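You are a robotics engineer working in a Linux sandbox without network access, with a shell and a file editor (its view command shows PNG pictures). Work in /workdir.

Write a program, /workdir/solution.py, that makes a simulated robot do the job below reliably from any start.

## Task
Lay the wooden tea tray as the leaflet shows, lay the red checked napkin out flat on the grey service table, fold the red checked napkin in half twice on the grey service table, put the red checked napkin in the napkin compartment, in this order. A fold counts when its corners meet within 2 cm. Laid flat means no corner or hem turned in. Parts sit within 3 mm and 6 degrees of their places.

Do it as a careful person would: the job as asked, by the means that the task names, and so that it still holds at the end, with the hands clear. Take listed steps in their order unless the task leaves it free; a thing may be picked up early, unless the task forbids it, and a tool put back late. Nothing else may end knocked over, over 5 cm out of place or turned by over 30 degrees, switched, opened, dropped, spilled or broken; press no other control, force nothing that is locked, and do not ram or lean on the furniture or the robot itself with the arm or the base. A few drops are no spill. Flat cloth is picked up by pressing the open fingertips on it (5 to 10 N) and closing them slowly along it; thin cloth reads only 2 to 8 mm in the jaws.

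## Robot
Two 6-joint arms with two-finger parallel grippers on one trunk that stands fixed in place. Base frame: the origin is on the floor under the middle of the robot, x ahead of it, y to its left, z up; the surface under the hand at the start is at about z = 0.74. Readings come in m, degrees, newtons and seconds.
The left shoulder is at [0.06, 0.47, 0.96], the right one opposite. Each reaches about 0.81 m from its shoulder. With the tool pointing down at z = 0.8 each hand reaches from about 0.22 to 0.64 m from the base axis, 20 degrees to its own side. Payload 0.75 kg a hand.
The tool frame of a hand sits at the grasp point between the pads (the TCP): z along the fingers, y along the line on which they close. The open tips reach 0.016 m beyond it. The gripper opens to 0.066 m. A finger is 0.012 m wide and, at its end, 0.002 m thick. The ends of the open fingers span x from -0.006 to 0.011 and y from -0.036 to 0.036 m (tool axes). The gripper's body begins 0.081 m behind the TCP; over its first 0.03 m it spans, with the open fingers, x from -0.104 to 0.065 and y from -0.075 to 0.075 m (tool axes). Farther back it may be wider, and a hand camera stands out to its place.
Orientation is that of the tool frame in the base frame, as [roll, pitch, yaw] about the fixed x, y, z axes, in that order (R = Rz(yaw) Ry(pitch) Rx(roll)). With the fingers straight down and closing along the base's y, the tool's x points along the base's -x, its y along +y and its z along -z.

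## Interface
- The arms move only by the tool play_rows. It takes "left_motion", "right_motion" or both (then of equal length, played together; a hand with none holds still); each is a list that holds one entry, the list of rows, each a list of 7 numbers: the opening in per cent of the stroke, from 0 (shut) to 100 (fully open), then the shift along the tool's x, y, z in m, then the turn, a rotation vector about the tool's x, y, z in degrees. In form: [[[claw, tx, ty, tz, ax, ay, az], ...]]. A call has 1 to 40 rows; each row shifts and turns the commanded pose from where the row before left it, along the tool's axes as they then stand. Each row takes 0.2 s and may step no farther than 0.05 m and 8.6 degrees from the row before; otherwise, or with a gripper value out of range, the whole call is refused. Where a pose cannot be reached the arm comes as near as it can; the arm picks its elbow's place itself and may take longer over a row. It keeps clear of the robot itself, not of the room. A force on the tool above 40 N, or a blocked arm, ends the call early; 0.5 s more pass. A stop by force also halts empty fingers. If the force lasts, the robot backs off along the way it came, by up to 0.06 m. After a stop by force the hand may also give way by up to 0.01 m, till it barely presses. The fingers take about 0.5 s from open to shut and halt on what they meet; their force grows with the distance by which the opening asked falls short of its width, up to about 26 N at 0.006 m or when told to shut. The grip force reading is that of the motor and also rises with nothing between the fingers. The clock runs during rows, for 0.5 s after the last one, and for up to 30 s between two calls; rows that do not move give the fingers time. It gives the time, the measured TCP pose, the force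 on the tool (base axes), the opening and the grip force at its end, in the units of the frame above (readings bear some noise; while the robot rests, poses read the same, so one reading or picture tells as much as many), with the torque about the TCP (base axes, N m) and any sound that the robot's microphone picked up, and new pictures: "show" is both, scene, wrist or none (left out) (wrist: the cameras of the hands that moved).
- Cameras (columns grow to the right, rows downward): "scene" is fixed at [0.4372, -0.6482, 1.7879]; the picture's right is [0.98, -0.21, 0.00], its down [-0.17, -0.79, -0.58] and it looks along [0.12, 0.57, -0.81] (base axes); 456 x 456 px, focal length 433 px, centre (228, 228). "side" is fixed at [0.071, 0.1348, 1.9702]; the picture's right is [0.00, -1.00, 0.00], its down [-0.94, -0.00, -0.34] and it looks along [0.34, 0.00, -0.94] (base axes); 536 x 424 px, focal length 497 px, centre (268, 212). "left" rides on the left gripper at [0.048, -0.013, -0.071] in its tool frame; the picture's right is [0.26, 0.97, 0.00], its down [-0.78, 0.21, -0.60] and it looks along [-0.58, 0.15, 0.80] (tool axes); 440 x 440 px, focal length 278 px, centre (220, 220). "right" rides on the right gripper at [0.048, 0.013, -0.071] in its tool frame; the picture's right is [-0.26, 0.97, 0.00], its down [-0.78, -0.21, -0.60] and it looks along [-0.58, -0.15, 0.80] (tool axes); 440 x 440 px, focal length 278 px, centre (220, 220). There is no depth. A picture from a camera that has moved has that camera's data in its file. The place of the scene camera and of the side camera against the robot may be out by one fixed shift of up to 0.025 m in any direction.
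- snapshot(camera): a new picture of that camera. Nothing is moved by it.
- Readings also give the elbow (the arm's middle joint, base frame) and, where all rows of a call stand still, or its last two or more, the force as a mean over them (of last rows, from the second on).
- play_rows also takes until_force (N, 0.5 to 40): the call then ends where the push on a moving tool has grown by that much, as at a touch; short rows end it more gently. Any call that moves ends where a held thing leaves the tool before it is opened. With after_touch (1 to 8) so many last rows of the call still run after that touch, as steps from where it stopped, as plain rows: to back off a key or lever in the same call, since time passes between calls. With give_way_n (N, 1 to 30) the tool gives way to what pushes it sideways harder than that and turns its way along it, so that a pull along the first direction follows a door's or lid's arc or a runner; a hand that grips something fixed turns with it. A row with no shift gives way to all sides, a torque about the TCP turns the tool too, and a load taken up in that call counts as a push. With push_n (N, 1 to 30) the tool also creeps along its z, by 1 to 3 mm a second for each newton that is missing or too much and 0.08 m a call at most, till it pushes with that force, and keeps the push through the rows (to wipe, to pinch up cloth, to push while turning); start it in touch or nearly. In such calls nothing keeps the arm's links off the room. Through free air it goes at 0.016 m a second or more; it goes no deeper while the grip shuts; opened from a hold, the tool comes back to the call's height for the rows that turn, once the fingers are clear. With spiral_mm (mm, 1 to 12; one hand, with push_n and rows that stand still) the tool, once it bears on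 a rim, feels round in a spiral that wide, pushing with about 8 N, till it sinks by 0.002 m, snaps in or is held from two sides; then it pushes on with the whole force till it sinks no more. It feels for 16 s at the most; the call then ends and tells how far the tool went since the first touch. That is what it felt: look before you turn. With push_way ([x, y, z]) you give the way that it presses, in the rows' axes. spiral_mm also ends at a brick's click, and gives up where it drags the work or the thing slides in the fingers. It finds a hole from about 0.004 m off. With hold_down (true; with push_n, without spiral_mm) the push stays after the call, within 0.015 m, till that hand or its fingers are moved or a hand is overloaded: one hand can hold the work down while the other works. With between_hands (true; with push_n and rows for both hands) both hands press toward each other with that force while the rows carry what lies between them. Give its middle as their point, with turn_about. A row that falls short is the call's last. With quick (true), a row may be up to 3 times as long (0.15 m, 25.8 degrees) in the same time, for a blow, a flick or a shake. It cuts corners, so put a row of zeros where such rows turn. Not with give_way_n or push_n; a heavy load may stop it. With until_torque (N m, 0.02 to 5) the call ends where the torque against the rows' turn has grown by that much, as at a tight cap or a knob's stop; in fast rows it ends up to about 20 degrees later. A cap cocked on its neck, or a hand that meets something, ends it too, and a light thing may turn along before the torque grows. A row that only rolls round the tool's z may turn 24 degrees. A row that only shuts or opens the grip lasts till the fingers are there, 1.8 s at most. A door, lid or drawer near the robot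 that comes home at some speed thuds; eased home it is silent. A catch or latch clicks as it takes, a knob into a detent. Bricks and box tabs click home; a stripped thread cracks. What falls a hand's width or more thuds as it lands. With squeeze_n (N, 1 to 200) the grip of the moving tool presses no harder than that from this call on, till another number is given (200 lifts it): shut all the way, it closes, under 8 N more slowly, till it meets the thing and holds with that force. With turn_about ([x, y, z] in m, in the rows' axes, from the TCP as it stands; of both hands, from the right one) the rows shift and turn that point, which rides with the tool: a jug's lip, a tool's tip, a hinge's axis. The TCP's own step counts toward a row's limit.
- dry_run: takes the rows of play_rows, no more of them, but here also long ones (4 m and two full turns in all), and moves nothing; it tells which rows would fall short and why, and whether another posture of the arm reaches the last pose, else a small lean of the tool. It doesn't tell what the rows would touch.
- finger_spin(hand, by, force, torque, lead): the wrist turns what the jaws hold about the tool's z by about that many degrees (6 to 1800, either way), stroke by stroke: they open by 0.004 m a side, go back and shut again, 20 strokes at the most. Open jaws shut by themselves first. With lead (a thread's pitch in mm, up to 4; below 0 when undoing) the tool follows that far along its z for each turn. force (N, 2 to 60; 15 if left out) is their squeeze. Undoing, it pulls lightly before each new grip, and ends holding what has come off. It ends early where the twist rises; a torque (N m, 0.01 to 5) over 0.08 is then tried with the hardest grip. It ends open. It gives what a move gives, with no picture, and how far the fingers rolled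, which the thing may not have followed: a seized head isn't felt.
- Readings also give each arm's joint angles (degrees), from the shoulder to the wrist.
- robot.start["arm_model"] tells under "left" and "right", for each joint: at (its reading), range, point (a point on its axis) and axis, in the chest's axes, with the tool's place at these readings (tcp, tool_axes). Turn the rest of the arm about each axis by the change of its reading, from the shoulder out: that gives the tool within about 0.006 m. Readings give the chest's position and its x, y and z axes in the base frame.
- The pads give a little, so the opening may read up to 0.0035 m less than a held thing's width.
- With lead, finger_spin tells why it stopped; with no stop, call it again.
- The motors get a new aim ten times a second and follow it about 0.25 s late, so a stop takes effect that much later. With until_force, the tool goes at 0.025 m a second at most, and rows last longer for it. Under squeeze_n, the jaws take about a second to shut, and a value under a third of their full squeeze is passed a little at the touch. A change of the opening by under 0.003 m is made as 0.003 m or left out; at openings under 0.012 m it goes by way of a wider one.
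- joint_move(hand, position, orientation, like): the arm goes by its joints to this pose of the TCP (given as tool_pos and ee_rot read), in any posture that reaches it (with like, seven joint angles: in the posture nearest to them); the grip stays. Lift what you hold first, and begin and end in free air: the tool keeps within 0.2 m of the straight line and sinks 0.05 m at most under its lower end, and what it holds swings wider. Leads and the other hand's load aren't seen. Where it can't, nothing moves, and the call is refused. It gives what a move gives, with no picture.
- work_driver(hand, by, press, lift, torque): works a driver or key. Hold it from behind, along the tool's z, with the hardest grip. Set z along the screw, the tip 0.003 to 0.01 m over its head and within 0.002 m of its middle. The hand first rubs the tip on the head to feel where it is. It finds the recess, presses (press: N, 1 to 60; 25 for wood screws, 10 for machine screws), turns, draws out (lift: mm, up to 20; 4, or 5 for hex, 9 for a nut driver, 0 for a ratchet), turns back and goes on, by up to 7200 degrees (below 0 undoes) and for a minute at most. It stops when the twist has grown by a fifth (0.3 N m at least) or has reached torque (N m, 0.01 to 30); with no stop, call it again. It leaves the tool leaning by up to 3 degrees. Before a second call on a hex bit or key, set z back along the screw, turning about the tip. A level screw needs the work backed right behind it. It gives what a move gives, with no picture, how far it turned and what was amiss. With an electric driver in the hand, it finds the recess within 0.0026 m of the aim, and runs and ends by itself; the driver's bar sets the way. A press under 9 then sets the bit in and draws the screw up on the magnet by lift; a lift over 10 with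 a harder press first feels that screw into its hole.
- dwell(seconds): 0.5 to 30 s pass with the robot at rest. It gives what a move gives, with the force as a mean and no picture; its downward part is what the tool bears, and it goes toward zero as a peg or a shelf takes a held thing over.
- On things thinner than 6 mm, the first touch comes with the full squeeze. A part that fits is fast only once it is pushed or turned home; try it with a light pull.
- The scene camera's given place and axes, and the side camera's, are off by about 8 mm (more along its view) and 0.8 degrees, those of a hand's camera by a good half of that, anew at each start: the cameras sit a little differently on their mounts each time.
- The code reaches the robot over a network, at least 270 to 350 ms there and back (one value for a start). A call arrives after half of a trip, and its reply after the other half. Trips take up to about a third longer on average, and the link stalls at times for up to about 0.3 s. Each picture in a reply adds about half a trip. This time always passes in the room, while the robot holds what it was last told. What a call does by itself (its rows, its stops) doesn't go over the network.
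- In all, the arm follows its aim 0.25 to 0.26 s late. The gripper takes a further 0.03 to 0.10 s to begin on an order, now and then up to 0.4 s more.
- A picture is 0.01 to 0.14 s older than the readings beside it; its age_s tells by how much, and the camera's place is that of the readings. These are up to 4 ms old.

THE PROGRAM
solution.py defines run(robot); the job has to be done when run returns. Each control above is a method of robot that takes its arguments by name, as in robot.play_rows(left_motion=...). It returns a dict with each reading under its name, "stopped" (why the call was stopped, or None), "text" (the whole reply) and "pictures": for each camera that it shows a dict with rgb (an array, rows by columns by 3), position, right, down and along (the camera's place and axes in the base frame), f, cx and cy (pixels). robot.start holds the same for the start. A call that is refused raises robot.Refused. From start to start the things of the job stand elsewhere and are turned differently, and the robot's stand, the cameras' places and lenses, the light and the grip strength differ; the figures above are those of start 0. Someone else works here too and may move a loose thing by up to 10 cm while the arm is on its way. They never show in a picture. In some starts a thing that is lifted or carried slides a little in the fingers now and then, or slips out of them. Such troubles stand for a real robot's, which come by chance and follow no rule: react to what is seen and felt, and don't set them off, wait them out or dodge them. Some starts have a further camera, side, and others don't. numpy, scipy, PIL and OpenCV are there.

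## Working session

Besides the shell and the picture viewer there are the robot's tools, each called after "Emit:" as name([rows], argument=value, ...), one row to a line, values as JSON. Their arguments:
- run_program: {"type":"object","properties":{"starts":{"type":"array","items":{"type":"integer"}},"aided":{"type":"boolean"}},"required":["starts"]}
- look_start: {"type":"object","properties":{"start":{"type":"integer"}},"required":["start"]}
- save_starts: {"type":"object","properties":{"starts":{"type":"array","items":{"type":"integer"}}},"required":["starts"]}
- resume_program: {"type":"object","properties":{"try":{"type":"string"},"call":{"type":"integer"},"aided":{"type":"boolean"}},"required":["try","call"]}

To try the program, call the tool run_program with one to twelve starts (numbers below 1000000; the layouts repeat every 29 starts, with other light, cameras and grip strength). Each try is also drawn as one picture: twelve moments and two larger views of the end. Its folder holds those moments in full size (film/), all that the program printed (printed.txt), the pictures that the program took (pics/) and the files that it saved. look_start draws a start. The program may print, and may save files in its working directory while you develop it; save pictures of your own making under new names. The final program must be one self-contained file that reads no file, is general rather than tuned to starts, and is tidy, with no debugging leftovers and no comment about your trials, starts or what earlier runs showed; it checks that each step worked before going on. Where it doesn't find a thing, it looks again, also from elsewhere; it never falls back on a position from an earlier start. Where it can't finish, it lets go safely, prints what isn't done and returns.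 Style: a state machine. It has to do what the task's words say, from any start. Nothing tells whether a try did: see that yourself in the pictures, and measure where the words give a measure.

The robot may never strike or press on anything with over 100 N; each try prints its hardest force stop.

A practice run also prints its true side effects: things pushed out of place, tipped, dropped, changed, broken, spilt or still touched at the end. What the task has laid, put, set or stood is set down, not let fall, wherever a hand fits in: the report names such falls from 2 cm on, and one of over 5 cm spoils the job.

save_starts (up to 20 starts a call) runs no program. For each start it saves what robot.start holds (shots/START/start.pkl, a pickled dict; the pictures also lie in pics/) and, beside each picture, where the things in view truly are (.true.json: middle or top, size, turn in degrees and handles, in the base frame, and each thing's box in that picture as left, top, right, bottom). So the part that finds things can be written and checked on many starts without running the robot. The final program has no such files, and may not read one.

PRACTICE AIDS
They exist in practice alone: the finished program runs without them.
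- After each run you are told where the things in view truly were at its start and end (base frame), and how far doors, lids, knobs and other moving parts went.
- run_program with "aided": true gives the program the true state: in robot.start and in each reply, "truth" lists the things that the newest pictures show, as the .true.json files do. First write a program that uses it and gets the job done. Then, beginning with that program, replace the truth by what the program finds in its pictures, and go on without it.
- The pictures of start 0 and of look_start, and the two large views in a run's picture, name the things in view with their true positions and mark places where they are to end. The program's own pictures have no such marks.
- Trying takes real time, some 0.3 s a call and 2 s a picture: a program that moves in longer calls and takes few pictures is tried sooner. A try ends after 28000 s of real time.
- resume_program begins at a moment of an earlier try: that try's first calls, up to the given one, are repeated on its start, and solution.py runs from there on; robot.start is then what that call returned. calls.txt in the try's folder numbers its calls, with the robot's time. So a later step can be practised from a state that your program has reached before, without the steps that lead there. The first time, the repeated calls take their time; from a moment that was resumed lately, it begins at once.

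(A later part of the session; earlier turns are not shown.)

```bash
cd /workdir/dev; cat src/f_napkin.py src/g_folding.py src/a_base.py; cat x44.py; cat dv.py; cat n1.py; cat build.py
```

```text
# ---------------------------------------------------------------- seeing the napkin

NAPKIN_SIDE, STRIPE_WIDTH = 0.322, 0.008


def disc(radius):
    size = 2 * int(round(radius)) + 1
    return cv2.getStructuringElement(cv2.MORPH_ELLIPSE, (size, size))


def largest_patch(mask):
    labels, count = ndimage.label(mask)
    if count == 0:
        return mask.astype(bool)
    return labels == 1 + np.argmax(np.bincount(labels.ravel())[1:])


def red_and_pale(view, plan, clear):
    """Two maps over a plan, each 1 at its threshold: the napkin's red checks, and its pale stripes and hem."""
    smooth = np.log(cv2.GaussianBlur(view.rgb.astype(np.float32), (0, 0), 0.8) + 4)
    pixels = view.project(plan.points)
    colour = np.dstack([sample(smooth[..., k], pixels) for k in range(3)])
    r, g, b = np.moveaxis(colour, 2, 0)
    rough = ((r - g) - 1.5 * np.maximum(g - b, 0) > 0.3) & clear
    gap = plan.cell * ndimage.distance_transform_edt(~(rough | ((r - b > 0.35) & clear)))
    around = (gap > 0.015) & (gap < 0.05) & clear
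    table = np.median(colour[around], 0) if around.any() else np.full(3, np.median(g))
    r, g, b = np.moveaxis(colour - table, 2, 0)
    return ((r - g) - 2 * np.maximum(g - b, 0)) / 0.35, (r + (r - g) - 2 * np.maximum(g - b - 0.1, 0)) / 0.35


class Cloth:
    """The napkin's footprint on a level plane round a point, put together from one or more pictures.

    What is pale counts as its hem up to a given distance from the red checks.
    """

    def __init__(self, views, near, span=0.36, z=TABLE_Z + 0.001, hem=0.02):
        self.plan = plan = Plan(near[:2] - span, near[:2] + span, 0.0015, z)
        weight, red, pale = 1e-6, 0.0, 0.0
        for view in views:
            sight, clear = plan.points - view.camera.p, plan.laid(view, view.clear) > 0.99
            share = clear * (-sight[..., 2] / np.sum(sight ** 2, -1) ** 1.5) ** 2
            maps = np.clip(red_and_pale(view, plan, clear), -1, 2)
            weight, red, pale = weight + share, red + share * maps[0], pale + share * maps[1]
        self.seen, self.red, self.pale = weight > 1e-3, red / weight, pale / weight
        checks = cv2.morphologyEx((self.red > 1).astype(np.uint8), cv2.MORPH_OPEN, disc(1))
        core = largest_patch(cv2.morphologyEx(checks, cv2.MORPH_CLOSE, disc(7)))
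        border = (ndimage.distance_transform_edt(~core) < hem / plan.cell) & (self.pale > 1)
        whole = cv2.morphologyEx((core | border).astype(np.uint8), cv2.MORPH_CLOSE, disc(2))
        self.mask = ndimage.binary_fill_holes(largest_patch(cv2.morphologyEx(whole, cv2.MORPH_OPEN, disc(2))))
        self.area = self.mask.sum() * plan.cell ** 2
        if self.area < 0.001:
            raise Trouble("the napkin is not in sight")
        contour = max(cv2.findContours(self.mask.astype(np.uint8), cv2.RETR_EXTERNAL, cv2.CHAIN_APPROX_NONE)[0], key=len)
        self.rim = plan.at(contour[:, 0, ::-1])
        middle, _, angle = cv2.minAreaRect(self.rim[:, :2].astype(np.float32))
        self.centre, self.yaw = at_height(middle, TABLE_Z), wrap(angle, 90)
        self.size = np.ptp(self.rim @ spin(self.yaw), axis=0)[:2]
        self.corners = np.array([self.corner(self.yaw + diagonal) for diagonal in (45, 135, 225, 315)])
        self.hidden = ndimage.binary_dilation(~self.seen, iterations=3)[tuple(contour[:, 0, ::-1].T)]

    @property
    def pose(self):
        """The middle of its corners, and the turn of its sides."""
        sides = np.roll(self.corners, -1, 0) - self.corners
        askew = [wrap(bearing(side) - self.yaw, 90) for side in sides]
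        return Pose(at_height(self.corners.mean(0), TABLE_Z), spin(self.yaw + np.median(askew)))

    @property
    def sides(self):
        """The lengths of its left, near, right and far sides."""
        return np.linalg.norm(np.roll(self.corners, -1, 0) - self.corners, axis=1)

    def is_folded(self, times):
        """Whether it has the area and the outline of the napkin folded in half so many times."""
        ideal = NAPKIN_SIDE / np.array([2, times])
        return self.area < 1.2 * ideal.prod() and np.abs(np.sort(self.size) - ideal - 0.005).max() < 0.025

    def gap_to(self, point):
        return -cv2.pointPolygonTest(self.rim[:, :2].astype(np.float32), tuple(map(float, point[:2])), True)

    def corner(self, diagonal):
        """Where the two stretches of the rim meet that run up to its farthest point along a bearing."""
        tip = self.rim[np.argmax(self.rim @ heading(diagonal))]
        away = self.rim - tip
        distance, side = np.linalg.norm(away, axis=1), away @ heading(diagonal + 90)
        normals, offsets = [], []
        for sign in (1, -1):
            points = self.rim[(distance > 0.008) & (distance < 0.05) & (sign * side > 0), :2]
            if len(points) < 5:
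                return tip
            normal = np.linalg.svd(points - points.mean(0), full_matrices=False)[2][1]
            normals.append(normal)
            offsets.append(normal @ points.mean(0))
        crossing = at_height(np.linalg.lstsq(np.array(normals), np.array(offsets), rcond=None)[0], tip[2])
        return crossing if norm(crossing - tip) < 0.01 else tip

    def edge(self, start, way, breadth=0.025):
        """How far the cloth reaches from a point along a direction, and how wide a red strip runs along it there.

        The strip is the lower of two layers, showing beyond the pale hem of the upper one.
        """
        steps = np.arange(-0.08, 0.4, 0.0005)
        across = np.linspace(-breadth, breadth, 21)[:, None, None] * np.cross(UP, way)
        cells = self.plan.cells(start + steps[:, None] * way + across)[..., ::-1]
        inside = sample(self.mask.astype(np.float32), cells) > 0.5
        lines, last = np.arange(len(cells)), np.max(np.arange(len(steps)) * inside, 1)
        beyond = cells[lines, np.minimum(last + 10, len(steps) - 1)]
        lines = lines[(last > 50) & (sample(self.seen.astype(np.float32), beyond) > 0.99)]
        if len(lines) < 4:
            raise Trouble("an edge of the napkin is hidden")
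        inward = np.median(sample(self.red, cells[lines[:, None], last[lines, None] - np.arange(6, 50)]), 0)
        hem = inward < 0.6 * np.maximum.accumulate(np.maximum(inward, 1.5))
        return float(np.median(steps[last[lines]])), 0.0005 * (6 + np.argmax(np.r_[hem, True]))


def stripe_beside(view, point, way, band, window=0.019):
    """How far left of a line the nearest pale stripe runs, over a stretch of that line, and how plain it is."""
    step, half = 0.00025, 16
    offsets = np.arange(-window - 2 * half * step, window + (2 * half + 0.5) * step, step)
    pixels = view.project(at_height(point, TABLE_Z + 0.002) + offsets[:, None] * np.cross(UP, way)
                          + np.linspace(*band, 9)[:, None, None] * way)
    colour = np.log(view.rgb.astype(np.float32) + 4)
    pale, clear = sample(colour[..., 1] - colour[..., 0], pixels), sample(view.clear, pixels) > 0.99
    profile = np.where(clear.any(0), (pale * clear).sum(0) / np.maximum(clear.sum(0), 1), np.median(pale))
    score = np.convolve(profile, np.repeat([-1, 1, 1, -1], half) / (2 * half), "valid")
    return offsets[2 * half + np.argmax(score[:-1])], score.max()


# ---------------------------------------------------------------- hands on the table

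def facing(forward, lean):
    """Tool axes with the camera behind, the fingers leaning forward, and the jaws closing across that."""
    return spin(forward) @ turn([0, -lean, 0]) @ DOWN


def toe(axes):
    """The point between the finger ends that meets the table first, in the tool frame."""
    return TIP - [0.005 * np.clip(axes[2, 0] / 0.1, -1, 1), 0, 0]


def standing_on(point, axes):
    return Pose(point - axes @ toe(axes), axes)
"""Lays the tea tray, folds the napkin twice and puts it in its compartment.

Lengths are in metres and angles in degrees, in the robot's base frame unless said otherwise.
"""
from collections import Counter
from contextlib import suppress
from dataclasses import dataclass, field, replace
from itertools import chain, product

import cv2
import numpy as np
from scipy import ndimage
from scipy.optimize import least_squares
from scipy.spatial.transform import Rotation

HANDS = ("left", "right")
OTHER = dict(zip(HANDS, reversed(HANDS)))
UP = np.array([0.0, 0.0, 1.0])
TABLE_Z = 0.74


class Trouble(Exception):
    """A step did not work out; the state machine decides what follows."""


# ---------------------------------------------------------------- geometry

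def turn(vector):
    return Rotation.from_rotvec(vector, degrees=True).as_matrix()


def turn_vector(matrix):
    return Rotation.from_matrix(matrix).as_rotvec(degrees=True)


def spin(angle):
    return turn(angle * UP)


def norm(vector):
    return float(np.linalg.norm(vector))


def unit(vector):
    return vector / np.maximum(np.linalg.norm(vector, axis=-1, keepdims=True), 1e-12)


def wrap(angle, period=360.0):
    return (angle + period / 2) % period - period / 2


def bearing(vector):
    return float(np.degrees(np.arctan2(vector[1], vector[0])))


def heading(angle):
    a = np.radians(angle)
    return np.stack([np.cos(a), np.sin(a), 0 * a], -1)


def at_height(point, z):
    return np.array([point[0], point[1], z])


def level(vector):
    return at_height(vector, 0.0)


def tilt_between(a, b):
    """The shortest turn that takes direction a to direction b, as a rotation vector."""
    axis = np.cross(a, b)
    return unit(axis) * np.degrees(np.arctan2(norm(axis), a @ b))


@dataclass
class Pose:
    p: np.ndarray
    R: np.ndarray = field(default_factory=lambda: np.eye(3))

    def __matmul__(self, other):
        return Pose(self.p + self.R @ other.p, self.R @ other.R)

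    def __call__(self, points):
        return self.p + np.asarray(points) @ self.R.T

    def inverse(self):
        return Pose(-self.R.T @ self.p, self.R.T)

    def shifted(self, by):
        return Pose(self.p + by, self.R)

    def raised(self, by):
        return self.shifted(by * UP)

    def turned(self, R, about):
        return Pose(about + R @ (self.p - about), R @ self.R)


def upright(pose):
    return Pose(pose.p, spin(bearing(pose.R[:, 0])))
exec(open('/workdir/dev/dv.py').read())
DEV.napkin_only=True; DEV.verbose=False; DEV.trace=False
STARTS=[203,207,210,212,217,218,221,224,230,213,204,206]
K=STARTS.index(start_no())
V=[dict(roll=35),dict(yaw=12),dict(yaw=-12),dict(side=.035)][K%4]
print('V',V)
SECOND_LAY_ROLL={"left":V.get('roll',-5),"right":-25}
_land=land
def land(rig,goals,push,across,miss,allowed):
    if allowed['left']<.002 and 'yaw' in V:
        g=goals['left']; goals=dict(goals,left=g.turned(spin(V['yaw']),g(toe(g.R))))
    return _land(rig,goals,push,across,miss,allowed)
def fold_again(self, cloth, choosy):
    span = self.pinch_across(cloth, choosy and 'yaw' not in V)
    side=V.get('side',0)
    end = replace(span, centre=np.array([np.clip(self.spot[0] - 0.048, 0.32, 0.335), 0.07+side, 0]), bearing=90, length=span.length + 0.002)
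    swing = level(end.centre + 0.225 * AHEAD - span.centre)
    self.through(*[replace(span, centre=span.centre + share * swing, length=span.length + 0.002 * share,
                           bearing=span.bearing + share * (90 - span.bearing)).poses(0.18) for share in (0, 0.25, 0.5, 0.75)], step=0.025)
    stations = [{hand: replace(end, centre=end.centre + back * AHEAD-side*LEFTWARD*np.clip(1-back/.07,0,1))
                 .pose(hand, height + SECOND_LAY_TILT[hand] * min(back / 0.11, 1), SECOND_LAY_ROLL[hand] * (min(0.5 + k / 8, 1) if SECOND_LAY_ROLL[hand]<0 else min(k/5,1)))
                 for hand in HANDS} for k, (back, height) in enumerate(SECOND_LAY)]
    print('   rolls',[[round(np.degrees(np.arcsin(-st[h].R[0,2]))) for h in HANDS] for st in stations],np.round(joints_of('left',stations[-1]['left'])))
    self.through({hand: pose.raised(0.016) for hand, pose in stations[0].items()}, stations[0], step=0.025, rest=2)
    self.through(*stations[1:], step=0.045, rest=1)
    print('   held w',*[round(self.rig[h].opening*1e4) for h in HANDS])
    self.release(stations[-1], -AHEAD)
    self.through({hand: stations[-1][hand].shifted(np.array([0.03, s * 0.12, 0.2])) for hand, s in zip(HANDS, (1, -1))}, step=0.045)
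    self.near = at_height(end.centre + 0.075 * AHEAD-side*LEFTWARD, TABLE_Z)
Folder.fold_again=fold_again
def finish(self):
    rig,f,c=self.rig,self.folder,self.cloth
    if self.steps_done<4: return 'done'
    A,B=heading(c.yaw),heading(c.yaw+90); floor=TABLE_Z+TRAY_FLOOR
    acts=[('crease14',-.05,.04,.014),('crease8',-.05,.04,.008),('corner6',.045,.04,.006),('mid3',0.0,.03,.003)]
    acts=acts[K//4:]+acts[:K//4]
    for name,a,b,h in acts:
        P=at_height(c.centre+a*A+b*B,floor+h); ax=facing(c.yaw,0)
        at=lambda d,u: reaching('right',P+d*A+u*UP,ax)
        rig.travel('right',at(0,.04),opening=.045); rig.settle({'right':at(0,.025)},within=.0015,tries=2)
        rig.go('right',at(0,0),step=.008,rest=1); z0=rig['right'].pose(TIP)[2]-floor
        rig.go('right',at(.010,0),step=.004,rest=1); z1=rig['right'].pose(TIP)[2]-floor; d1=(rig['right'].pose(TIP)-P)@A
        rig.go('right',at(.010,.02),at(.01,.1),step=.015)
        print('  z',mm([z0,z1,d1])); DEV.say(f,name)
    return 'done'
Job.finish=finish
import os,re,glob,pickle,sys
MOCK=os.getcwd()=='/tmp/mock'
def start_no():
    m=re.search(r'start(\d+)',os.getcwd()); return int(m.group(1)) if m else int(sys.argv[1])
def mm(v): return ','.join(str(int(round(x*1000))) for x in v)
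class DEV:
    redone=0; want_redo=0; u=0
    napkin_only=False; verbose=True
    @staticmethod
    def begin(job):
        if not DEV.napkin_only: return 'find_tray'
        r=job.rig.robot; tray=stored_calibration(job.rig); S=Survey(job.rig); S.marks=[tray]; job.waiter=Waiter(S); job.folder=Folder(job.rig,job.waiter.room)
        for part,n in zip(PARTS,('small steel teapot','tea infuser','teapot lid','clay cup')):
            if n in r.truth: job.waiter.room.parts[part]=Pose(at_height(r.truth[n]['centre'],TABLE_Z))
        job.waiter.laid=[POT,INFUSER,FILLED_POT,LID,CUP]
        job.rig.follow({h:[HOME[h]] for h in HANDS},opening=FULL_OPENING,step=.045)
        return 'check_flat'
    @staticmethod
    def enter(job,state):
        r=job.rig.robot; r.tag=state
        if state=='check_second_fold': DEV.u=90
        if state=='take_napkin': DEV.u=180
        if DEV.verbose: print('STATE',state,'t %.0f'%r.last['time'],'n',r.n)
        return state
    @staticmethod
    def seen(f,cloth,n):
        r=f.rig.robot; N=r.truth.get('red checked napkin')
        s='  saw%d c %s yaw %.0f size %s sides %s area %.3f hid %.2f'%(n,mm(cloth.centre[:2]),cloth.yaw,mm(cloth.size),mm(cloth.sides),cloth.area/NAPKIN_SIDE**2,cloth.hidden.mean())
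        if N: s+=' | '+DEV.truth(r)
        print(s)
    @staticmethod
    def truth(r):
        N=r.truth['red checked napkin']; C=np.array(N['own_corners']); d=np.linalg.norm(C[:,None]-C,axis=2); P=C@spin(-DEV.u).T
        s='T c %s top %d open %s '%(mm(N['centre'][:2]),round(N['top_z']*1000-740),N['lies_open'])
        if d[0,3]<.2: s+='%s | %s'%(mm((P[0]-P[3])[:2]),mm((P[1]-P[2])[:2]))
        else: s+='sides '+mm([d[k,k-1] for k in range(4)])
        if d[0,1]<.2: s+=' | %s MAX %d'%(mm((P[2]-P[3])[:2]),round(d.max()*1000))
        return s
    @staticmethod
    def say(f,tag):
        r=f.rig.robot; r.tag=tag; r.snapshot(camera='scene')
        if r.truth: print('  ',tag,DEV.truth(r))
    @staticmethod
    def shut(f,span):
        if span.length<.2: t=f.rig.robot.tag; f.rig.robot.tag='shut2'; f.rig.robot.snapshot(camera='left'); f.rig.robot.tag=t
    @staticmethod
    def lifted(f,span):
        if span.length<.2: t=f.rig.robot.tag; f.rig.robot.tag='lift2'; f.rig.robot.snapshot(camera='right'); f.rig.robot.tag=t
    deeper=(); trace=False
    @staticmethod
    def provoke(span,far,first):
        return span.through(span.end('left'),span.end('right')+.009*far) if first and start_no() in DEV.deeper else span
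    @staticmethod
    def redo(span):
        if span.length<.2 and DEV.redone<DEV.want_redo: DEV.redone+=1; return True
def stored_calibration(rig):
    for f in sorted(glob.glob(f'/workdir/runs/*_start{start_no()}/log.pkl'))[::-1]:
        try: n=[e['notes'] for e in pickle.load(open(f,'rb')) if isinstance(e,dict) and 'cal' in e.get('notes',{})][-1]
        except Exception: continue
        n2=[e['notes'] for e in pickle.load(open(f,'rb')) if isinstance(e,dict) and 'cal2' in e.get('notes',{})]
        for h in HANDS: a=rig[h]; a.offsets,a.shift,p,R=n['cal'][h]; a.mount=Pose(p,R)
        if n2: n={'cal':n2[-1]['cal2'],'tray':n2[-1]['tray2']}
        for h in HANDS: a=rig[h]; a.offsets,a.shift,p,R=n['cal'][h]; a.mount=Pose(p,R)
        rig.robot.note(cal=n['cal'],tray=n['tray'],cal2=n['cal'],tray2=n['tray']); return Pose(*n['tray'])
    raise Trouble('no calibration')
exec(open('/workdir/dev/dv.py').read())
DEV.napkin_only=True; DEV.verbose=False
DEV.trace=True
"""build.py [dev [extra.py]] : joins src/*.py into ../solution.py"""
import glob,sys,re
s=''.join(open(f).read() for f in sorted(glob.glob('/workdir/dev/src/*.py')))
if len(sys.argv)>1:
    if len(sys.argv)>2: s+='\n\n'+open(sys.argv[2]).read()
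    s+="\n\nimport sys; sys.path.insert(0,'/workdir/dev')\nfrom harness import wrap as hwrap\nnp.set_printoptions(precision=3,suppress=True,linewidth=200)\nrun=hwrap(run)\n"
else: s=''.join(l for l in s.splitlines(True) if '# DEV' not in l)
open('/workdir/solution.py','w').write(s); print(len(s.splitlines()),'lines')
```

```bash
cd /workdir/dev; cat t_top_data.py t_top_show.py; cat common.py; cat t_all.py; cat src/d_arms.py
```

```text
"""collects calibrated views of the twice folded napkin with truth"""
import sys,re
from common import *
lib={}; exec(''.join(open(f).read() for f in sorted(glob.glob('src/*.py'))),lib)
D=pickle.load(open('top.pkl','rb')) if os.path.exists('top.pkl') else []
have={x['run'] for x in D}
for d in sorted(sum([glob.glob(f'/workdir/runs/{r}_start*') for r in sys.argv[1:]],[])):
    name=os.path.basename(d)
    if name in have: continue
    L=readlog(d)
    try: rig=rig_of(L,lib)
    except Exception: continue
    n=[e['notes']['cal2'] for e in L if 'cal2' in e.get('notes',{})]
    if n:
        for h in('left','right'): rig[h].offsets,rig[h].shift=n[-1][h][:2]; rig[h].mount=lib['Pose'](*n[-1][h][2:])
    for tag,h in(('check_second_fold','left'),('check_turn','right'),('check_napkin','right')):
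        es=[e for e in L if e['tag']==tag and h in e['pictures'] and any('red' in t['name'] for t in e.get('truth',[]))]
        if not es: continue
        es=[e for e in es if e['n']-es[0]['n']<4]
        N=[t for t in es[0]['truth'] if 'red' in t['name']][0]; V=[]
        for e in es:
            a=rig[h]; a.read(e); v=a.view(e['pictures'][h]); V.append((e['pictures'][h],v.camera.p,v.camera.R,v.clear>.5))
        D.append(dict(run=name,tag=tag,N=N,V=V))
pickle.dump(D,open('top.pkl','wb')); print(len(D))
import sys
from common import *
lib={}; exec(''.join(open(f).read() for f in sorted(glob.glob('src/*.py'))),lib); globals().update({k:v for k,v in lib.items() if k not in('__builtins__','crop','sheet')})
def load_views(x):
    out=[]
    for p,cp,cR,cl in x['V']: v=View(p,Pose(cp,cR)); v.clear=cl.astype(np.float32); out.append(v)
    return out
D=pickle.load(open('top.pkl','rb'))
if __name__=='__main__':
    ims=[];lab=[]
    for x in [x for x in D if x['tag']==sys.argv[1] and x['run'][:3] in sys.argv[2:]][:20]:
        v=load_views(x)[0]; C=np.array(x['N']['own_corners']); c=np.array(x['N']['centre']); z=C[:,2].min()+.003
        m=(C.mean(0)*.6+c*.4); im=ortho(dict(v.picture,position=v.camera.p,right=v.camera.R[:,0],down=v.camera.R[:,1],along=v.camera.R[:,2]),m[0]-.075,m[0]+.075,m[1]-.075,m[1]+.075,z,.000577)
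        im=np.clip(im*(120/max(im.mean(),40))**.8,0,255).astype(np.uint8)
        for k,col in enumerate([(0,255,255),(255,255,0),(0,255,0),(255,0,255)]): dots(im,[((m[1]+.075-C[k,1])/.000577,(m[0]+.075-C[k,0])/.000577)],col,2)
        ims.append(im); lab.append(x['run'].replace('_start','/'))
    sheet(ims,5,'/workdir/view/a.png',lab)
import pickle, json, glob, os, numpy as np, cv2
from PIL import Image, ImageDraw
def load(s):
    return pickle.load(open(f'/workdir/shots/{s}/start.pkl','rb'))
def truth(s):
    d={}
    for f in glob.glob(f'/workdir/shots/{s}/pics/*.true.json'):
        for t in json.load(open(f))['things']: d[t['name']]=t
    return d
def sheet(ims, cols, path, labels=None, scale=1):
    ims=[np.asarray(i) for i in ims]
    ims=[np.dstack([i]*3) if i.ndim==2 else i for i in ims]
    if scale!=1: ims=[cv2.resize(i,None,fx=scale,fy=scale,interpolation=cv2.INTER_CUBIC if scale>1 else cv2.INTER_AREA) for i in ims]
    h=max(i.shape[0] for i in ims); w=max(i.shape[1] for i in ims)
    rows=(len(ims)+cols-1)//cols
    S=np.zeros((rows*h,cols*w,3),np.uint8)
    for k,i in enumerate(ims):
        r,c=divmod(k,cols); S[r*h:r*h+i.shape[0],c*w:c*w+i.shape[1]]=i
        if labels: cv2.putText(S,str(labels[k]),(c*w+4,r*h+16),0,0.55,(255,255,0),1,cv2.LINE_AA)
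    Image.fromarray(S).save(path)
def proj(p,X):
    d=np.asarray(X,float)-p['position']; z=d@p['along']
    return np.stack([p['cx']+p['f']*(d@p['right'])/z,p['cy']+p['f']*(d@p['down'])/z],-1)
def back(p,uv,z):
    uv=np.asarray(uv,float)
    d=np.asarray(p['along'])+((uv[...,0:1]-p['cx'])*p['right']+(uv[...,1:2]-p['cy'])*p['down'])/p['f']
    return p['position']+d*((z-p['position'][2])/d[...,2:3])
def circ(c,r,z,n=64):
    a=np.linspace(0,2*np.pi,n,endpoint=False); return np.stack([c[0]+r*np.cos(a),c[1]+r*np.sin(a),np.full(n,z)],1)
def crop(im,c,h,k,gain=1.0):
    M=np.array([[k,0,(h-c[0])*k],[0,k,(h-c[1])*k]],float)
    o=cv2.warpAffine(im,M,(int(2*h*k),int(2*h*k)),flags=cv2.INTER_CUBIC)
    return np.clip(o*gain,0,255).astype(np.uint8),(lambda uv:(np.asarray(uv)-c+h)*k)
def dots(im,uv,col=(255,255,0),r=1):
    for u in np.asarray(uv).reshape(-1,2):
        if np.all(np.abs(u)<1e4): cv2.circle(im,(int(round(u[0]*16)),int(round(u[1]*16))),r*16,col,-1,cv2.LINE_AA,4)
def ortho(p,x0,x1,y0,y1,z,res=0.001):
    """rows: x falling, columns: y falling (as the robot sees it)"""
    X,Y=np.meshgrid(np.arange(x1,x0,-res),np.arange(y1,y0,-res),indexing='ij')
    uv=proj(p,np.stack([X,Y,np.full_like(X,z)],-1)).astype(np.float32)
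    return cv2.remap(p['rgb'],uv[...,0]-0.5,uv[...,1]-0.5,cv2.INTER_CUBIC)
def readlog(path):
    path=sorted(glob.glob(path if path.startswith('/') else '/workdir/runs/'+path))[-1]
    L=pickle.load(open(path+'/log.pkl','rb'))
    for e in L:
        for p in e['pictures'].values(): p['rgb']=cv2.imdecode(p.pop('png'),1)
    return L
np.set_printoptions(precision=4,suppress=True,linewidth=200)
from scipy.spatial.transform import Rotation as _Rot
def views(L,lib,h):
    """calibrated views of a log: [(entry, View, tool)]"""
    Pose,View=lib['Pose'],lib['View']
    tool=lambda e:Pose(np.array(e[h+'_tool_pos']),_Rot.from_euler('xyz',e[h+'_ee_rot'],degrees=True).as_matrix())
    es=[e for e in L if h in e['pictures']]
    best=None
    for e in [e for e in es if e[h+'_grip_width']>.0655][:4]:
        m=tool(e).inverse()@View(e['pictures'][h]).camera; m.R=_Rot.from_matrix(m.R).as_matrix()
        r=lib['locate_camera'](e['pictures'][h],m,0.066)
        if best is None or r[1]>best[1]: best=r
    out=[]
    for e in es:
        v=View(e['pictures'][h],tool(e)@best[0]); lib['hide_fingers'](v,tool(e),e[h+'_grip_width']); out.append((e,v,tool(e)))
    return out
def truths(L):
    T={}
    for e in L:
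        for t in e.get('truth',[]): T[t['name']]=t
        e['T']=dict(T)
    for e in L: e['T']={**T,**e['T']}
def draw(v,pts,k=1,gain=1.3,c=None,h=220,mask=False):
    im=v.rgb.copy()
    if mask: im[...,2]=np.where(v.clear<.5,np.maximum(im[...,2],90),im[...,2])
    im,T=crop(im,np.array([220,220]) if c is None else c,h,k,gain)
    for P,col in zip(pts,[(255,255,0),(0,255,255),(255,0,255),(0,255,0)]*5): dots(im,T(v.project(P)),col)
    return im
def scatter(x,y,c=None,w=260,h=220,title=''):
    im=np.full((h,w,3),255,np.uint8); x=np.asarray(x,float); y=np.asarray(y,float); c=np.zeros(len(x),int) if c is None else np.asarray(c,int)
    x0,x1,y0,y1=x.min(),x.max(),y.min(),y.max(); U=lambda a:10+(a-x0)/(x1-x0+1e-12)*(w-20); V=lambda b:h-16-(b-y0)/(y1-y0+1e-12)*(h-36)
    cv2.line(im,(0,int(V(0))),(w,int(V(0))),(200,200,200)); cv2.line(im,(int(np.clip(U(0),-9,w+9)),0),(int(np.clip(U(0),-9,w+9)),h),(200,200,200))
    for a,b,k in zip(x,y,c): cv2.circle(im,(int(U(a)),int(V(b))),1,[(220,0,0),(0,0,220),(0,160,0),(200,0,200),(0,0,0)][k%5],-1)
    cv2.putText(im,'%s y %.3g..%.3g'%(title,y0,y1),(2,12),0,.4,(0,0,0)); cv2.putText(im,'x %.3g..%.3g'%(x0,x1),(2,h-3),0,.4,(0,0,0)); cv2.rectangle(im,(0,0),(w-1,h-1),(0,0,0))
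    return im
def rig_of(L,lib):
    class R_: pass
    r=R_(); r.start=L[0]
    if 'left' not in L[0]['pictures'] or 'right' not in L[0]['pictures']:
        r.start=dict(L[0],pictures={h:next(e for e in L if h in e['pictures'])['pictures'][h] for h in('left','right')})
    rig=lib['Rig'](r); ns=[e['notes'] for e in L if 'cal' in e.get('notes',{})]
    if ns:
        for h in ('left','right'): a=rig[h]; a.offsets,a.shift,p,R=ns[-1]['cal'][h]; a.mount=lib['Pose'](p,R)
        rig.tray=lib['Pose'](*ns[-1]['tray'])
    return rig
"""per start: F1 offsets, then a/b offsets (0,3,2,1) on table, after wheel, in tray"""
import sys,glob,pickle,numpy as np,re
from t_stage import *
def row(d):
    S=stages(d); out=open(d+'/out.txt').read(); r={}
    if 'check_first_fold' in S:
        L=pickle.load(open(d+'/log.pkl','rb'))
        N=[t for e in L if e['tag']=='check_first_fold' for t in e.get('truth',[]) if t['name']=='red checked napkin']
        N=[n for n in N if np.linalg.norm(np.subtract(n['own_corners'][0],n['own_corners'][3]))<.1]
        if N:
            C=1000*np.array(N[0]['own_corners'])[:,:2]; r['f1']=np.r_[C[0]-C[3],C[1]-C[2]]
    m=re.findall(r'end right reach \S+ strip (\S+)',out); r['strip']=float(m[-1]) if len(m)>1 else np.nan
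    for k,t in (('table','check_second_fold'),('wheel','check_turn'),('s0','stow0'),('s1','stow1'),('s2','stow2'),('s3','stow3'),('s4','stow4'),('tray','check_napkin')):
        if t in S: r[k]=offs(S[t]); r[k+'m']=mx(S[t])
    return r
f=lambda v:' '.join('%3.0f'%x for x in v)
if __name__=='__main__':
    o=[0,3,2,1]
    for run in sys.argv[1:]:
        for d in sorted(glob.glob(f'/workdir/runs/{run}_start*')):
            r=row(d); s=d[-12:].replace('_start','/')
            if 'f1' in r: s+=' F1 '+f(r['f1'])+' st %2.0f'%r['strip']
            for k in ('table','tray'):
                if k in r: s+=' | a '+f(r[k][o,0])+' b '+f(r[k][o,1])+' M%3.0f'%r[k+'m']
            s+=' | 0-1: '+f([r[k][0,0]-r[k][1,0] for k in ('table','wheel','s0','s1','s2','s3','s4','tray') if k in r])
            print(s)


# ---------------------------------------------------------------- the arms

UPPER_ARM, FOREARM, HAND_LENGTH = 0.3059, 0.3, 0.2
SHOULDERS = {"left": np.array([0.06, 0.47, 0.96]), "right": np.array([0.06, -0.47, 0.96])}
DOWN = np.diag([-1.0, 1.0, -1.0])
TRAVEL_HEIGHT = TABLE_Z + 0.135
PARKED = {"left": Pose(np.array([0.32, 0.42, 0.96]), DOWN), "right": Pose(np.array([0.30, -0.40, 0.96]), DOWN)}
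ROW_LIMITS = (0.0495, 8.5)
TOOL_IN_WRIST = np.array([[0.0, 0.0, 1.0], [0.0, 1.0, 0.0], [-1.0, 0.0, 0.0]])


def joints_of(hand, pose):
    """Waist, upper arm elevation, elbow bend, forearm roll, wrist pitch and wrist roll for a tool pose."""
    wrist = pose.p - HAND_LENGTH * pose.R[:, 2] - SHOULDERS[hand]
    span = min(norm(wrist), UPPER_ARM + FOREARM - 1e-4)
    elevation = np.degrees(np.arcsin(unit(wrist)[2])
                           + np.arccos((UPPER_ARM ** 2 + span ** 2 - FOREARM ** 2) / (2 * UPPER_ARM * span)))
    bend = np.degrees(np.arccos((span ** 2 - UPPER_ARM ** 2 - FOREARM ** 2) / (2 * UPPER_ARM * FOREARM)))
    forearm = spin(bearing(wrist)) @ turn([0, bend - elevation, 0])
    wrist_angles = Rotation.from_matrix(forearm.T @ pose.R @ TOOL_IN_WRIST.T).as_euler("XYX", degrees=True)
    return np.r_[bearing(wrist), elevation, bend, wrist_angles]


def pose_of(hand, joints):
    waist, elevation, bend = joints[:3]
    upper = spin(waist) @ turn([0, -elevation, 0])
    forearm = upper @ turn([0, bend, 0])
    R = forearm @ Rotation.from_euler("XYX", joints[3:], degrees=True).as_matrix() @ TOOL_IN_WRIST
    return Pose(SHOULDERS[hand] + UPPER_ARM * upper[:, 0] + FOREARM * forearm[:, 0] + HAND_LENGTH * R[:, 2], R)


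def within_reach(hand, pose):
    """Whether the arm takes this pose with some room left in every joint."""
    waist, elevation, bend, roll, pitch, wrist_roll = joints_of(hand, pose)
    return (abs(waist) < 110 and 12 < elevation < 125 and 27 < bend < 150
            and abs(roll) < 100 and 18 < pitch < 119 and abs(wrist_roll) < 165)


def joint_lag(joints, direction):
    """How far the command has to lead the joints against sag and friction, by the way each last moved."""
    lever = np.cos(np.radians(joints[1]))
    friction = np.array([0.1, 0.39 + 0.55 * lever, 0.34, 0.15, 0.17, 0.1])
    return np.array([0, lever, 0, 0, 0, 0]) + friction * direction


def hand_axes(hand, point, lean=0.0, roll=0.0):
    """Fingers down, leaning away from the shoulder towards a point, rolled about their own axis."""
    return spin(bearing(point - SHOULDERS[hand])) @ turn([0, -lean, 0]) @ spin(roll) @ DOWN


def between(hand, start, end, share):
    """A pose on the straight way between two; wide turns go the way round that the wrist allows."""
    point, change = start.p + share * (end.p - start.p), turn_vector(end.R @ start.R.T)
    first, last = joints_of(hand, start), joints_of(hand, end)
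    if norm(change) > 60 or abs(last[5] - first[5]) > 120:
        return Pose(point, pose_of(hand, first + share * (last - first)).R)
    return Pose(point, turn(share * change) @ start.R)


def fine_enough(poses, step, angle):
    return all(norm(b.p - a.p) <= step and norm(turn_vector(b.R @ a.R.T)) <= angle for a, b in zip(poses, poses[1:]))


def still(opening):
    """A row that only sets the jaws."""
    return [100 * opening / FULL_OPENING] + 6 * [0]


class Arm:
    """One arm: its latest readings, its calibration and the state of its joints' friction."""

    def __init__(self, hand, start):
        self.hand = hand
        self.offsets, self.shift = np.zeros(6), np.zeros(3)
        self.direction = np.zeros(6)
        self.claw = FULL_OPENING
        self.read(start)
        given = self.reading.inverse() @ View(start["pictures"][hand]).camera
        self.given_mount = self.mount = Pose(given.p, turn(turn_vector(given.R)))

    def read(self, reply):
        angles = Rotation.from_euler("xyz", reply[self.hand + "_ee_rot"], degrees=True)
        self.reading = Pose(np.array(reply[self.hand + "_tool_pos"], float), angles.as_matrix())
        self.opening = reply[self.hand + "_grip_width"]
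        self.squeeze = reply[self.hand + "_finger_force"]
        self.force = np.array(reply[self.hand + "_wrist_force"], float)

    def pose_at(self, joints):
        return pose_of(self.hand, joints + self.offsets).shifted(self.shift)

    @property
    def pose(self):
        return self.pose_at(joints_of(self.hand, self.reading))

    def view(self, picture):
        view = View(picture, self.pose @ self.mount)
        hide_fingers(view, self.pose, self.opening)
        return view

    def rows(self, poses, opening):
        """The rows that take the tool through these true poses, and the joints' direction after each."""
        joints, direction = joints_of(self.hand, self.reading), self.direction
        command = pose_of(self.hand, joints + joint_lag(joints, direction))
        rows, directions = [], []
        for pose in poses:
            wanted = joints_of(self.hand, pose.shifted(-self.shift)) - self.offsets
            direction, joints = np.clip(direction + (wanted - joints) / 0.06, -1, 1), wanted
            following = pose_of(self.hand, joints + joint_lag(joints, direction))
            step, command = command.inverse() @ following, following
            rows.append([100 * opening / FULL_OPENING, *step.p, *turn_vector(step.R)])
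            directions.append(direction)
        return np.round(rows, 6), directions


class Rig:
    """The two arms and the calls that move them. Poses are true poses of the tool, by hand."""

    def __init__(self, robot):
        self.robot = robot
        self.arms = {hand: Arm(hand, robot.start) for hand in HANDS}
        self.views = {}

    def __getitem__(self, hand):
        return self.arms[hand]

    def play(self, rows, show=False, **options):
        """Plays rows by hand; gives the reason if the call was stopped."""
        motions = {hand + "_motion": [np.asarray(rows[hand], float).tolist()] for hand in rows}
        reply = self.robot.play_rows(**motions, show="wrist" if show else "none", **options)
        for arm in self.arms.values():
            arm.read(reply)
        for hand in rows:
            self[hand].claw = rows[hand][-1][0] / 100 * FULL_OPENING
        self.views = {hand: self[hand].view(picture) for hand, picture in reply["pictures"].items()}
        return reply["stopped"]

    def plan_rows(self, paths, opening, step, rest, pace):
        poses = {hand: [self[hand].pose] for hand in paths}
        for leg in zip(*paths.values()):
            count = 1
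            while True:
                legs = {hand: [between(hand, poses[hand][-1], end, share) for share in np.linspace(0, 1, count + 1)]
                        for hand, end in zip(paths, leg)}
                if count > 120 or all(fine_enough(part, pace * step, pace * 7) for part in legs.values()):
                    break
                count += 1 + count // 4
            for hand in paths:
                poses[hand] += legs[hand][1:]
        return {hand: self[hand].rows(route[1:] + rest * route[-1:], self[hand].claw if opening is None else opening)
                for hand, route in poses.items()}

    def follow(self, paths, opening=None, step=0.03, rest=0, show=False, **options):
        """Takes the hands through their lists of poses in step with each other."""
        for pace in (1.0, 0.75, 0.5):
            plans = self.plan_rows(paths, opening, step, rest, pace)
            steps = np.concatenate([rows for rows, _ in plans.values()])[:, 1:].reshape(-1, 2, 3)
            if np.all(np.linalg.norm(steps, axis=2) < ROW_LIMITS):
                break
        total = len(steps) // len(paths)
        for part in np.array_split(np.arange(total), -(-total // 40)):
            stopped = self.play({hand: plans[hand][0][part] for hand in paths}, show and part[-1] == total - 1, **options)
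            for hand in paths:
                self[hand].direction = plans[hand][1][part[-1]]
            if stopped:
                return stopped
        return None

    def go(self, hand, *poses, **options):
        return self.follow({hand: poses}, **options)

    def travel(self, hand, pose, **options):
        """Goes to a pose by a way that is high enough to pass over all that stands on the table."""
        ends = (self[hand].pose, pose)
        if norm(level(pose.p - ends[0].p)) > 0.02 or norm(turn_vector(pose.R @ ends[0].R.T)) > 10:
            ends = [end.raised(max(TRAVEL_HEIGHT - end.p[2], 0.0)) for end in ends]
        stops = [stop for stop, same in zip(ends, (self[hand].pose, pose)) if stop.p[2] > same.p[2] + 0.002]
        stopped = self.go(hand, *stops, pose, step=0.04, **options)
        if stopped:
            raise Trouble(f"the {hand} hand was stopped on its way: {stopped}")

    def park(self, hand):
        if norm(self[hand].pose.p - PARKED[hand].p) > 0.03:
            self.travel(hand, PARKED[hand], opening=FULL_OPENING)

    def settle(self, goals, within=0.001, tries=5, **options):
        """Repeats a move until the readings agree with the goals."""
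        for _ in range(tries):
            away = {hand: [goal] for hand, goal in goals.items() if norm(self[hand].pose.p - goal.p) > within
                    or norm(turn_vector(self[hand].pose.R @ goal.R.T)) > 500 * within}
            if not away or self.follow(away, rest=1, **options):
                return

    def grip(self, hands, opening, rows=3, **options):
        """Opens or shuts the fingers evenly over so many rows, with the hands at rest."""
        ramps = {hand: np.linspace(self[hand].claw, opening, rows + 1)[1:] for hand in hands}
        return self.play({hand: [still(width) for width in ramp] for hand, ramp in ramps.items()}, **options)

    def look(self, hand):
        return self[hand].view(self.robot.snapshot(camera=hand)["pictures"][hand])
```

```bash
cd /workdir/dev; python3 t_all.py 041 042 044; cat t_stage.py; cat t_gain.py
```

```text
041/203 F1  -7   5  -2   5 st 13 | a  -2   4   0  -3 b  -4  -1   2   3 M  8 | a   8   1  -6  -4 b   0   0  -1   1 M 14 | 0-1:   1   4   4   5  12  13  12  12
041/207 F1  -8   4  -2   5 st 14 | a   1  -3   4  -2 b  -5   0   4   1 M  9 | a   2  -2   4  -4 b  -0   0   3  -3 M  9 | 0-1:   3   2   6   6   6   6   6   6
041/209 F1  -8  14  -8  12 st  6 | a  72 -95 -40  63 b -37  -7  72 -28 M170 | 0-1:  10
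041/212 F1  -7   1   5   5 st 15 | a   4   2   1  -6 b  -8  -1   4   4 M 15 | a   7   2  -3  -5 b   1   1  -1  -2 M 13 | 0-1:  10  12   9   9  11  13  12  12
041/215 F1  -7   4   0   4 st 14 | a   3  -8   4   1 b  -3   1  -0   2 M 13 | a   5  -9   2   1 b  -5  -1   3   4 M 15 | 0-1:   2   2   2   1  -1   4   4   4
041/217 F1 -10   5  -3   6 st 12 | a   7  -2  -1  -3 b  -6   1   3   1 M 13 | a  12   2  -6  -8 b  -1   5   3  -7 M 22 | 0-1:  10   7  17  18  19  20  21  21
041/218 F1 -10   2   5   5 st 14 | a   5  -0   1  -6 b  -8   0   5   2 M 15 | a  14   2  -6 -10 b  -2   4   5  -6 M 25 | 0-1:  11  12  17  22  24  25  24  24
041/221 F1  -7   9  -3   6 st 10 | a   5  -1   1  -5 b  -5   1   4  -0 M 12 | a   9   1  -2  -9 b   0   0  -0  -0 M 18 | 0-1:  10  11  12  12  17  18  18  18
041/224 F1  -5   6  -5   6 st 10 | a   6  -1  -2  -3 b  -6  -1   4   2 M 14 | a  10  -1  -4  -5 b   0   1  -0  -1 M 16 | 0-1:   9  11  11  11  16  17  16  16
041/228 F1  -4   3   1   7 st 14 | a   5   2  -1  -7 b  -6   2   4   0 M 14 | a  10   4  -5  -9 b   1   4   3  -8 M 21 | 0-1:  12  12  11  12  14  14  19  19
041/230 F1  -9   4   0   5 st 14 | a   4   3   3 -11 b  -3  -1   0   3 M 16 | a   7   3  -0 -10 b  -0   2   3  -5 M 18 | 0-1:  15  15  14  15  16  17  17  17
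041/231 F1  -6  -5   6   1 st 16 | a -27   6  16   5 b  -4   2   3  -0 M 43 | a -26   3  14   8 b   2   1  -2  -1 M 40 | 0-1: -33 -32 -34 -34 -36 -34 -34 -34
042/203 F1  -6   7  -3   5 st nan | 0-1: 
042/204 F1  -9  -8  31  -6 st nan | 0-1: 
042/206 F1 -42  13   2  -9 st nan | 0-1: 
042/207 F1  -6   6  -4   7 st nan | 0-1: 
042/210 F1  -8   4   1   5 st nan | 0-1: 
042/212 F1 -11   0   3   4 st nan | 0-1: 
042/213 F1 -39  31 -13   7 st nan | 0-1: 
042/217 F1 -13   6  -2   5 st nan | 0-1: 
042/218 F1 -14   5  -2   4 st nan | 0-1: 
042/221 F1  -3  11  -7   8 st nan | 0-1: 
042/224 F1  -3   8  -3   9 st nan | 0-1: 
042/230 F1 -72  52  -1   0 st nan | 0-1: 
044/203 F1  -9   6  -2   6 st 13 | a   2  -3   3  -2 b  -6   1   3   2 M  9 | a   7  -0  -2  -4 b  -1   2  -1   0 M 11 | 0-1:   3   3  11
044/204 F1  -8   5  -2   5 st 12 | a  -4  -4  10  -2 b  -7  -2   2   7 M 17 | a  -2  -8   8   2 b  -2  -1   1   2 M 16 | 0-1:  -2  -3  -4
044/206 F1  -5   6   1   5 st 16 | a  -8  -1   5   3 b  -3  -2   4   1 M 15 | a  -4  -0   4   1 b  -3  -3   2   4 M 10 | 0-1: -11  -9  -5
044/207 F1  -5   5  -1   6 st 15 | a   1  -2  -0   2 b  -3   0   3  -1 M  6 | a   4  -0  -1  -3 b  -1   2   2  -4 M  8 | 0-1:  -1  -0   7
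044/210 F1  -5   5   1   6 st 15 | a   1  -8   7  -0 b  -3   1  -1   3 M 15 | a   6  -6   2  -2 b   2   2  -3  -0 M 12 | 0-1:   1  -0   8
044/212 F1  -7   1   0   5 st 14 | a  -6   4   4  -2 b  -7   1   4   2 M 14 | a  -2   1   1  -1 b  -4  -0   2   3 M  7 | 0-1:  -3  -2  -1
044/213 F1  -8   2  -1   4 st 14 | a  -1 -14   8   7 b  -5   0   4   1 M 22 | a   4 -15   6   4 b   3  -1   6  -7 M 22 | 0-1:  -9 -10  -0
044/217 F1 -13   4   3   3 st 14 | a  -4  -9   8   4 b  -7  -1   5   4 M 18 | a   3  -4   9  -8 b  -2   1   0   1 M 17 | 0-1:  -8  -3  11
044/218 F1  -9   3   1   6 st 14 | a   2  -6  -5   9 b  -4   1   7  -5 M 19 | a   3  -5  -6   8 b   6   4   4 -14 M 22 | 0-1:  -7 -11  -4
044/221 F1  -7   7  -2   5 st 12 | a  14   1  -8  -8 b   7  -3  -2  -2 M 24 | 0-1:  22
044/224 F1  -4   5  -2   7 st 14 | a  -4   6   7  -8 b  -5  -6   4   8 M 20 | a  -3   4   5  -6 b   2  -0  -1  -1 M 11 | 0-1:   4  -0   3
044/230 F1  -8   4  -1   5 st 12 | a   3   9  -2 -10 b  -4   0   2   1 M 19 | a   7   9  -5 -12 b   1  -1  -0   0 M 21 | 0-1:  12  14  18
"""corner offsets by stage, in the napkin's frame: a = toward the open side, b = away from the spine; relative to the corners' mean"""
import sys,glob,pickle,numpy as np
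from common import *
def stages(d):
    L=pickle.load(open(d+'/log.pkl','rb')); S={}
    for e in L:
        N=[t for t in e.get('truth',[]) if t['name']=='red checked napkin']
        if N: S[e['tag']]=N[0]
    return S
def offs(N):
    C=np.array(N['own_corners'])[:,:2]; m=C.mean(0); dg=m-N['centre'][:2]; a=np.arctan2(dg[1],dg[0])-np.pi/4
    R=np.array([[np.cos(a),-np.sin(a)],[np.sin(a),np.cos(a)]]); return 1000*(C-m)@R
def mx(N): C=np.array(N['own_corners']); return 1000*np.linalg.norm(C[:,None]-C,axis=2).max()
if __name__=='__main__':
    A=[];names=[]
    for run in sys.argv[1:]:
        for d in sorted(glob.glob(f'/workdir/runs/{run}_start*')):
            S=stages(d); out=open(d+'/out.txt').read()
            if 'check_napkin' not in S or 'lower layer' in out: continue
            mid=S.get('check_turn') or S.get('take_napkin')
            st=[S['check_second_fold'],mid,S['check_napkin']]
            if mx(st[0])>28: continue
            A.append([offs(N) for N in st]); names.append(d[-12:])
    A=np.array(A); np.set_printoptions(precision=1,suppress=True)
    print(len(A),'order 0 3 2 1')
    o=[0,3,2,1]
    for nm,X in (('table',A[:,0]),('wheel',A[:,1]),('tray',A[:,2]),('d wheel',A[:,1]-A[:,0]),('d stow',A[:,2]-A[:,1])):
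        print('%8s'%nm,'a',X.mean(0)[o,0],'sd',X.std(0)[o,0],' b',X.mean(0)[o,1],'sd',X.std(0)[o,1],' 0-1 a %.1f sd %.1f'%((X[:,0,0]-X[:,1,0]).mean(),(X[:,0,0]-X[:,1,0]).std()))
import sys,glob,re
from t_all import *
R=[]
for run in ('035','036','037','038','040','041','043','044'):
    for d in sorted(glob.glob(f'/workdir/runs/{run}_start*')):
        out=open(d+'/out.txt').read(); r=row(d)
        if 'table' not in r or 'tray' not in r or r['tablem']>60 or r['traym']>60 or 'lower layer' in out: continue
        sp=lambda O:np.linalg.norm(O[:,None]-O,axis=2).max()
        x=[]
        for k in ('table','wheel','tray'):
            O=r.get(k,r['table']).copy(); m0=sp(O); rec=O.max(0)-O[1]
            if np.linalg.norm(rec)>10: O[1]+=np.maximum(rec-4,0)
            x+=[m0,sp(O)]
        R.append(x)
        if max(x)>18: print(d[-12:],f(x),len(re.findall(r'^fold_again',out,re.M)))
R=np.array(R); print(len(R),(R<19).mean(0).round(2), (np.minimum(R[:,0],R[:,2])<19).mean(), (np.minimum(R[:,1],R[:,3])<19).mean())
```

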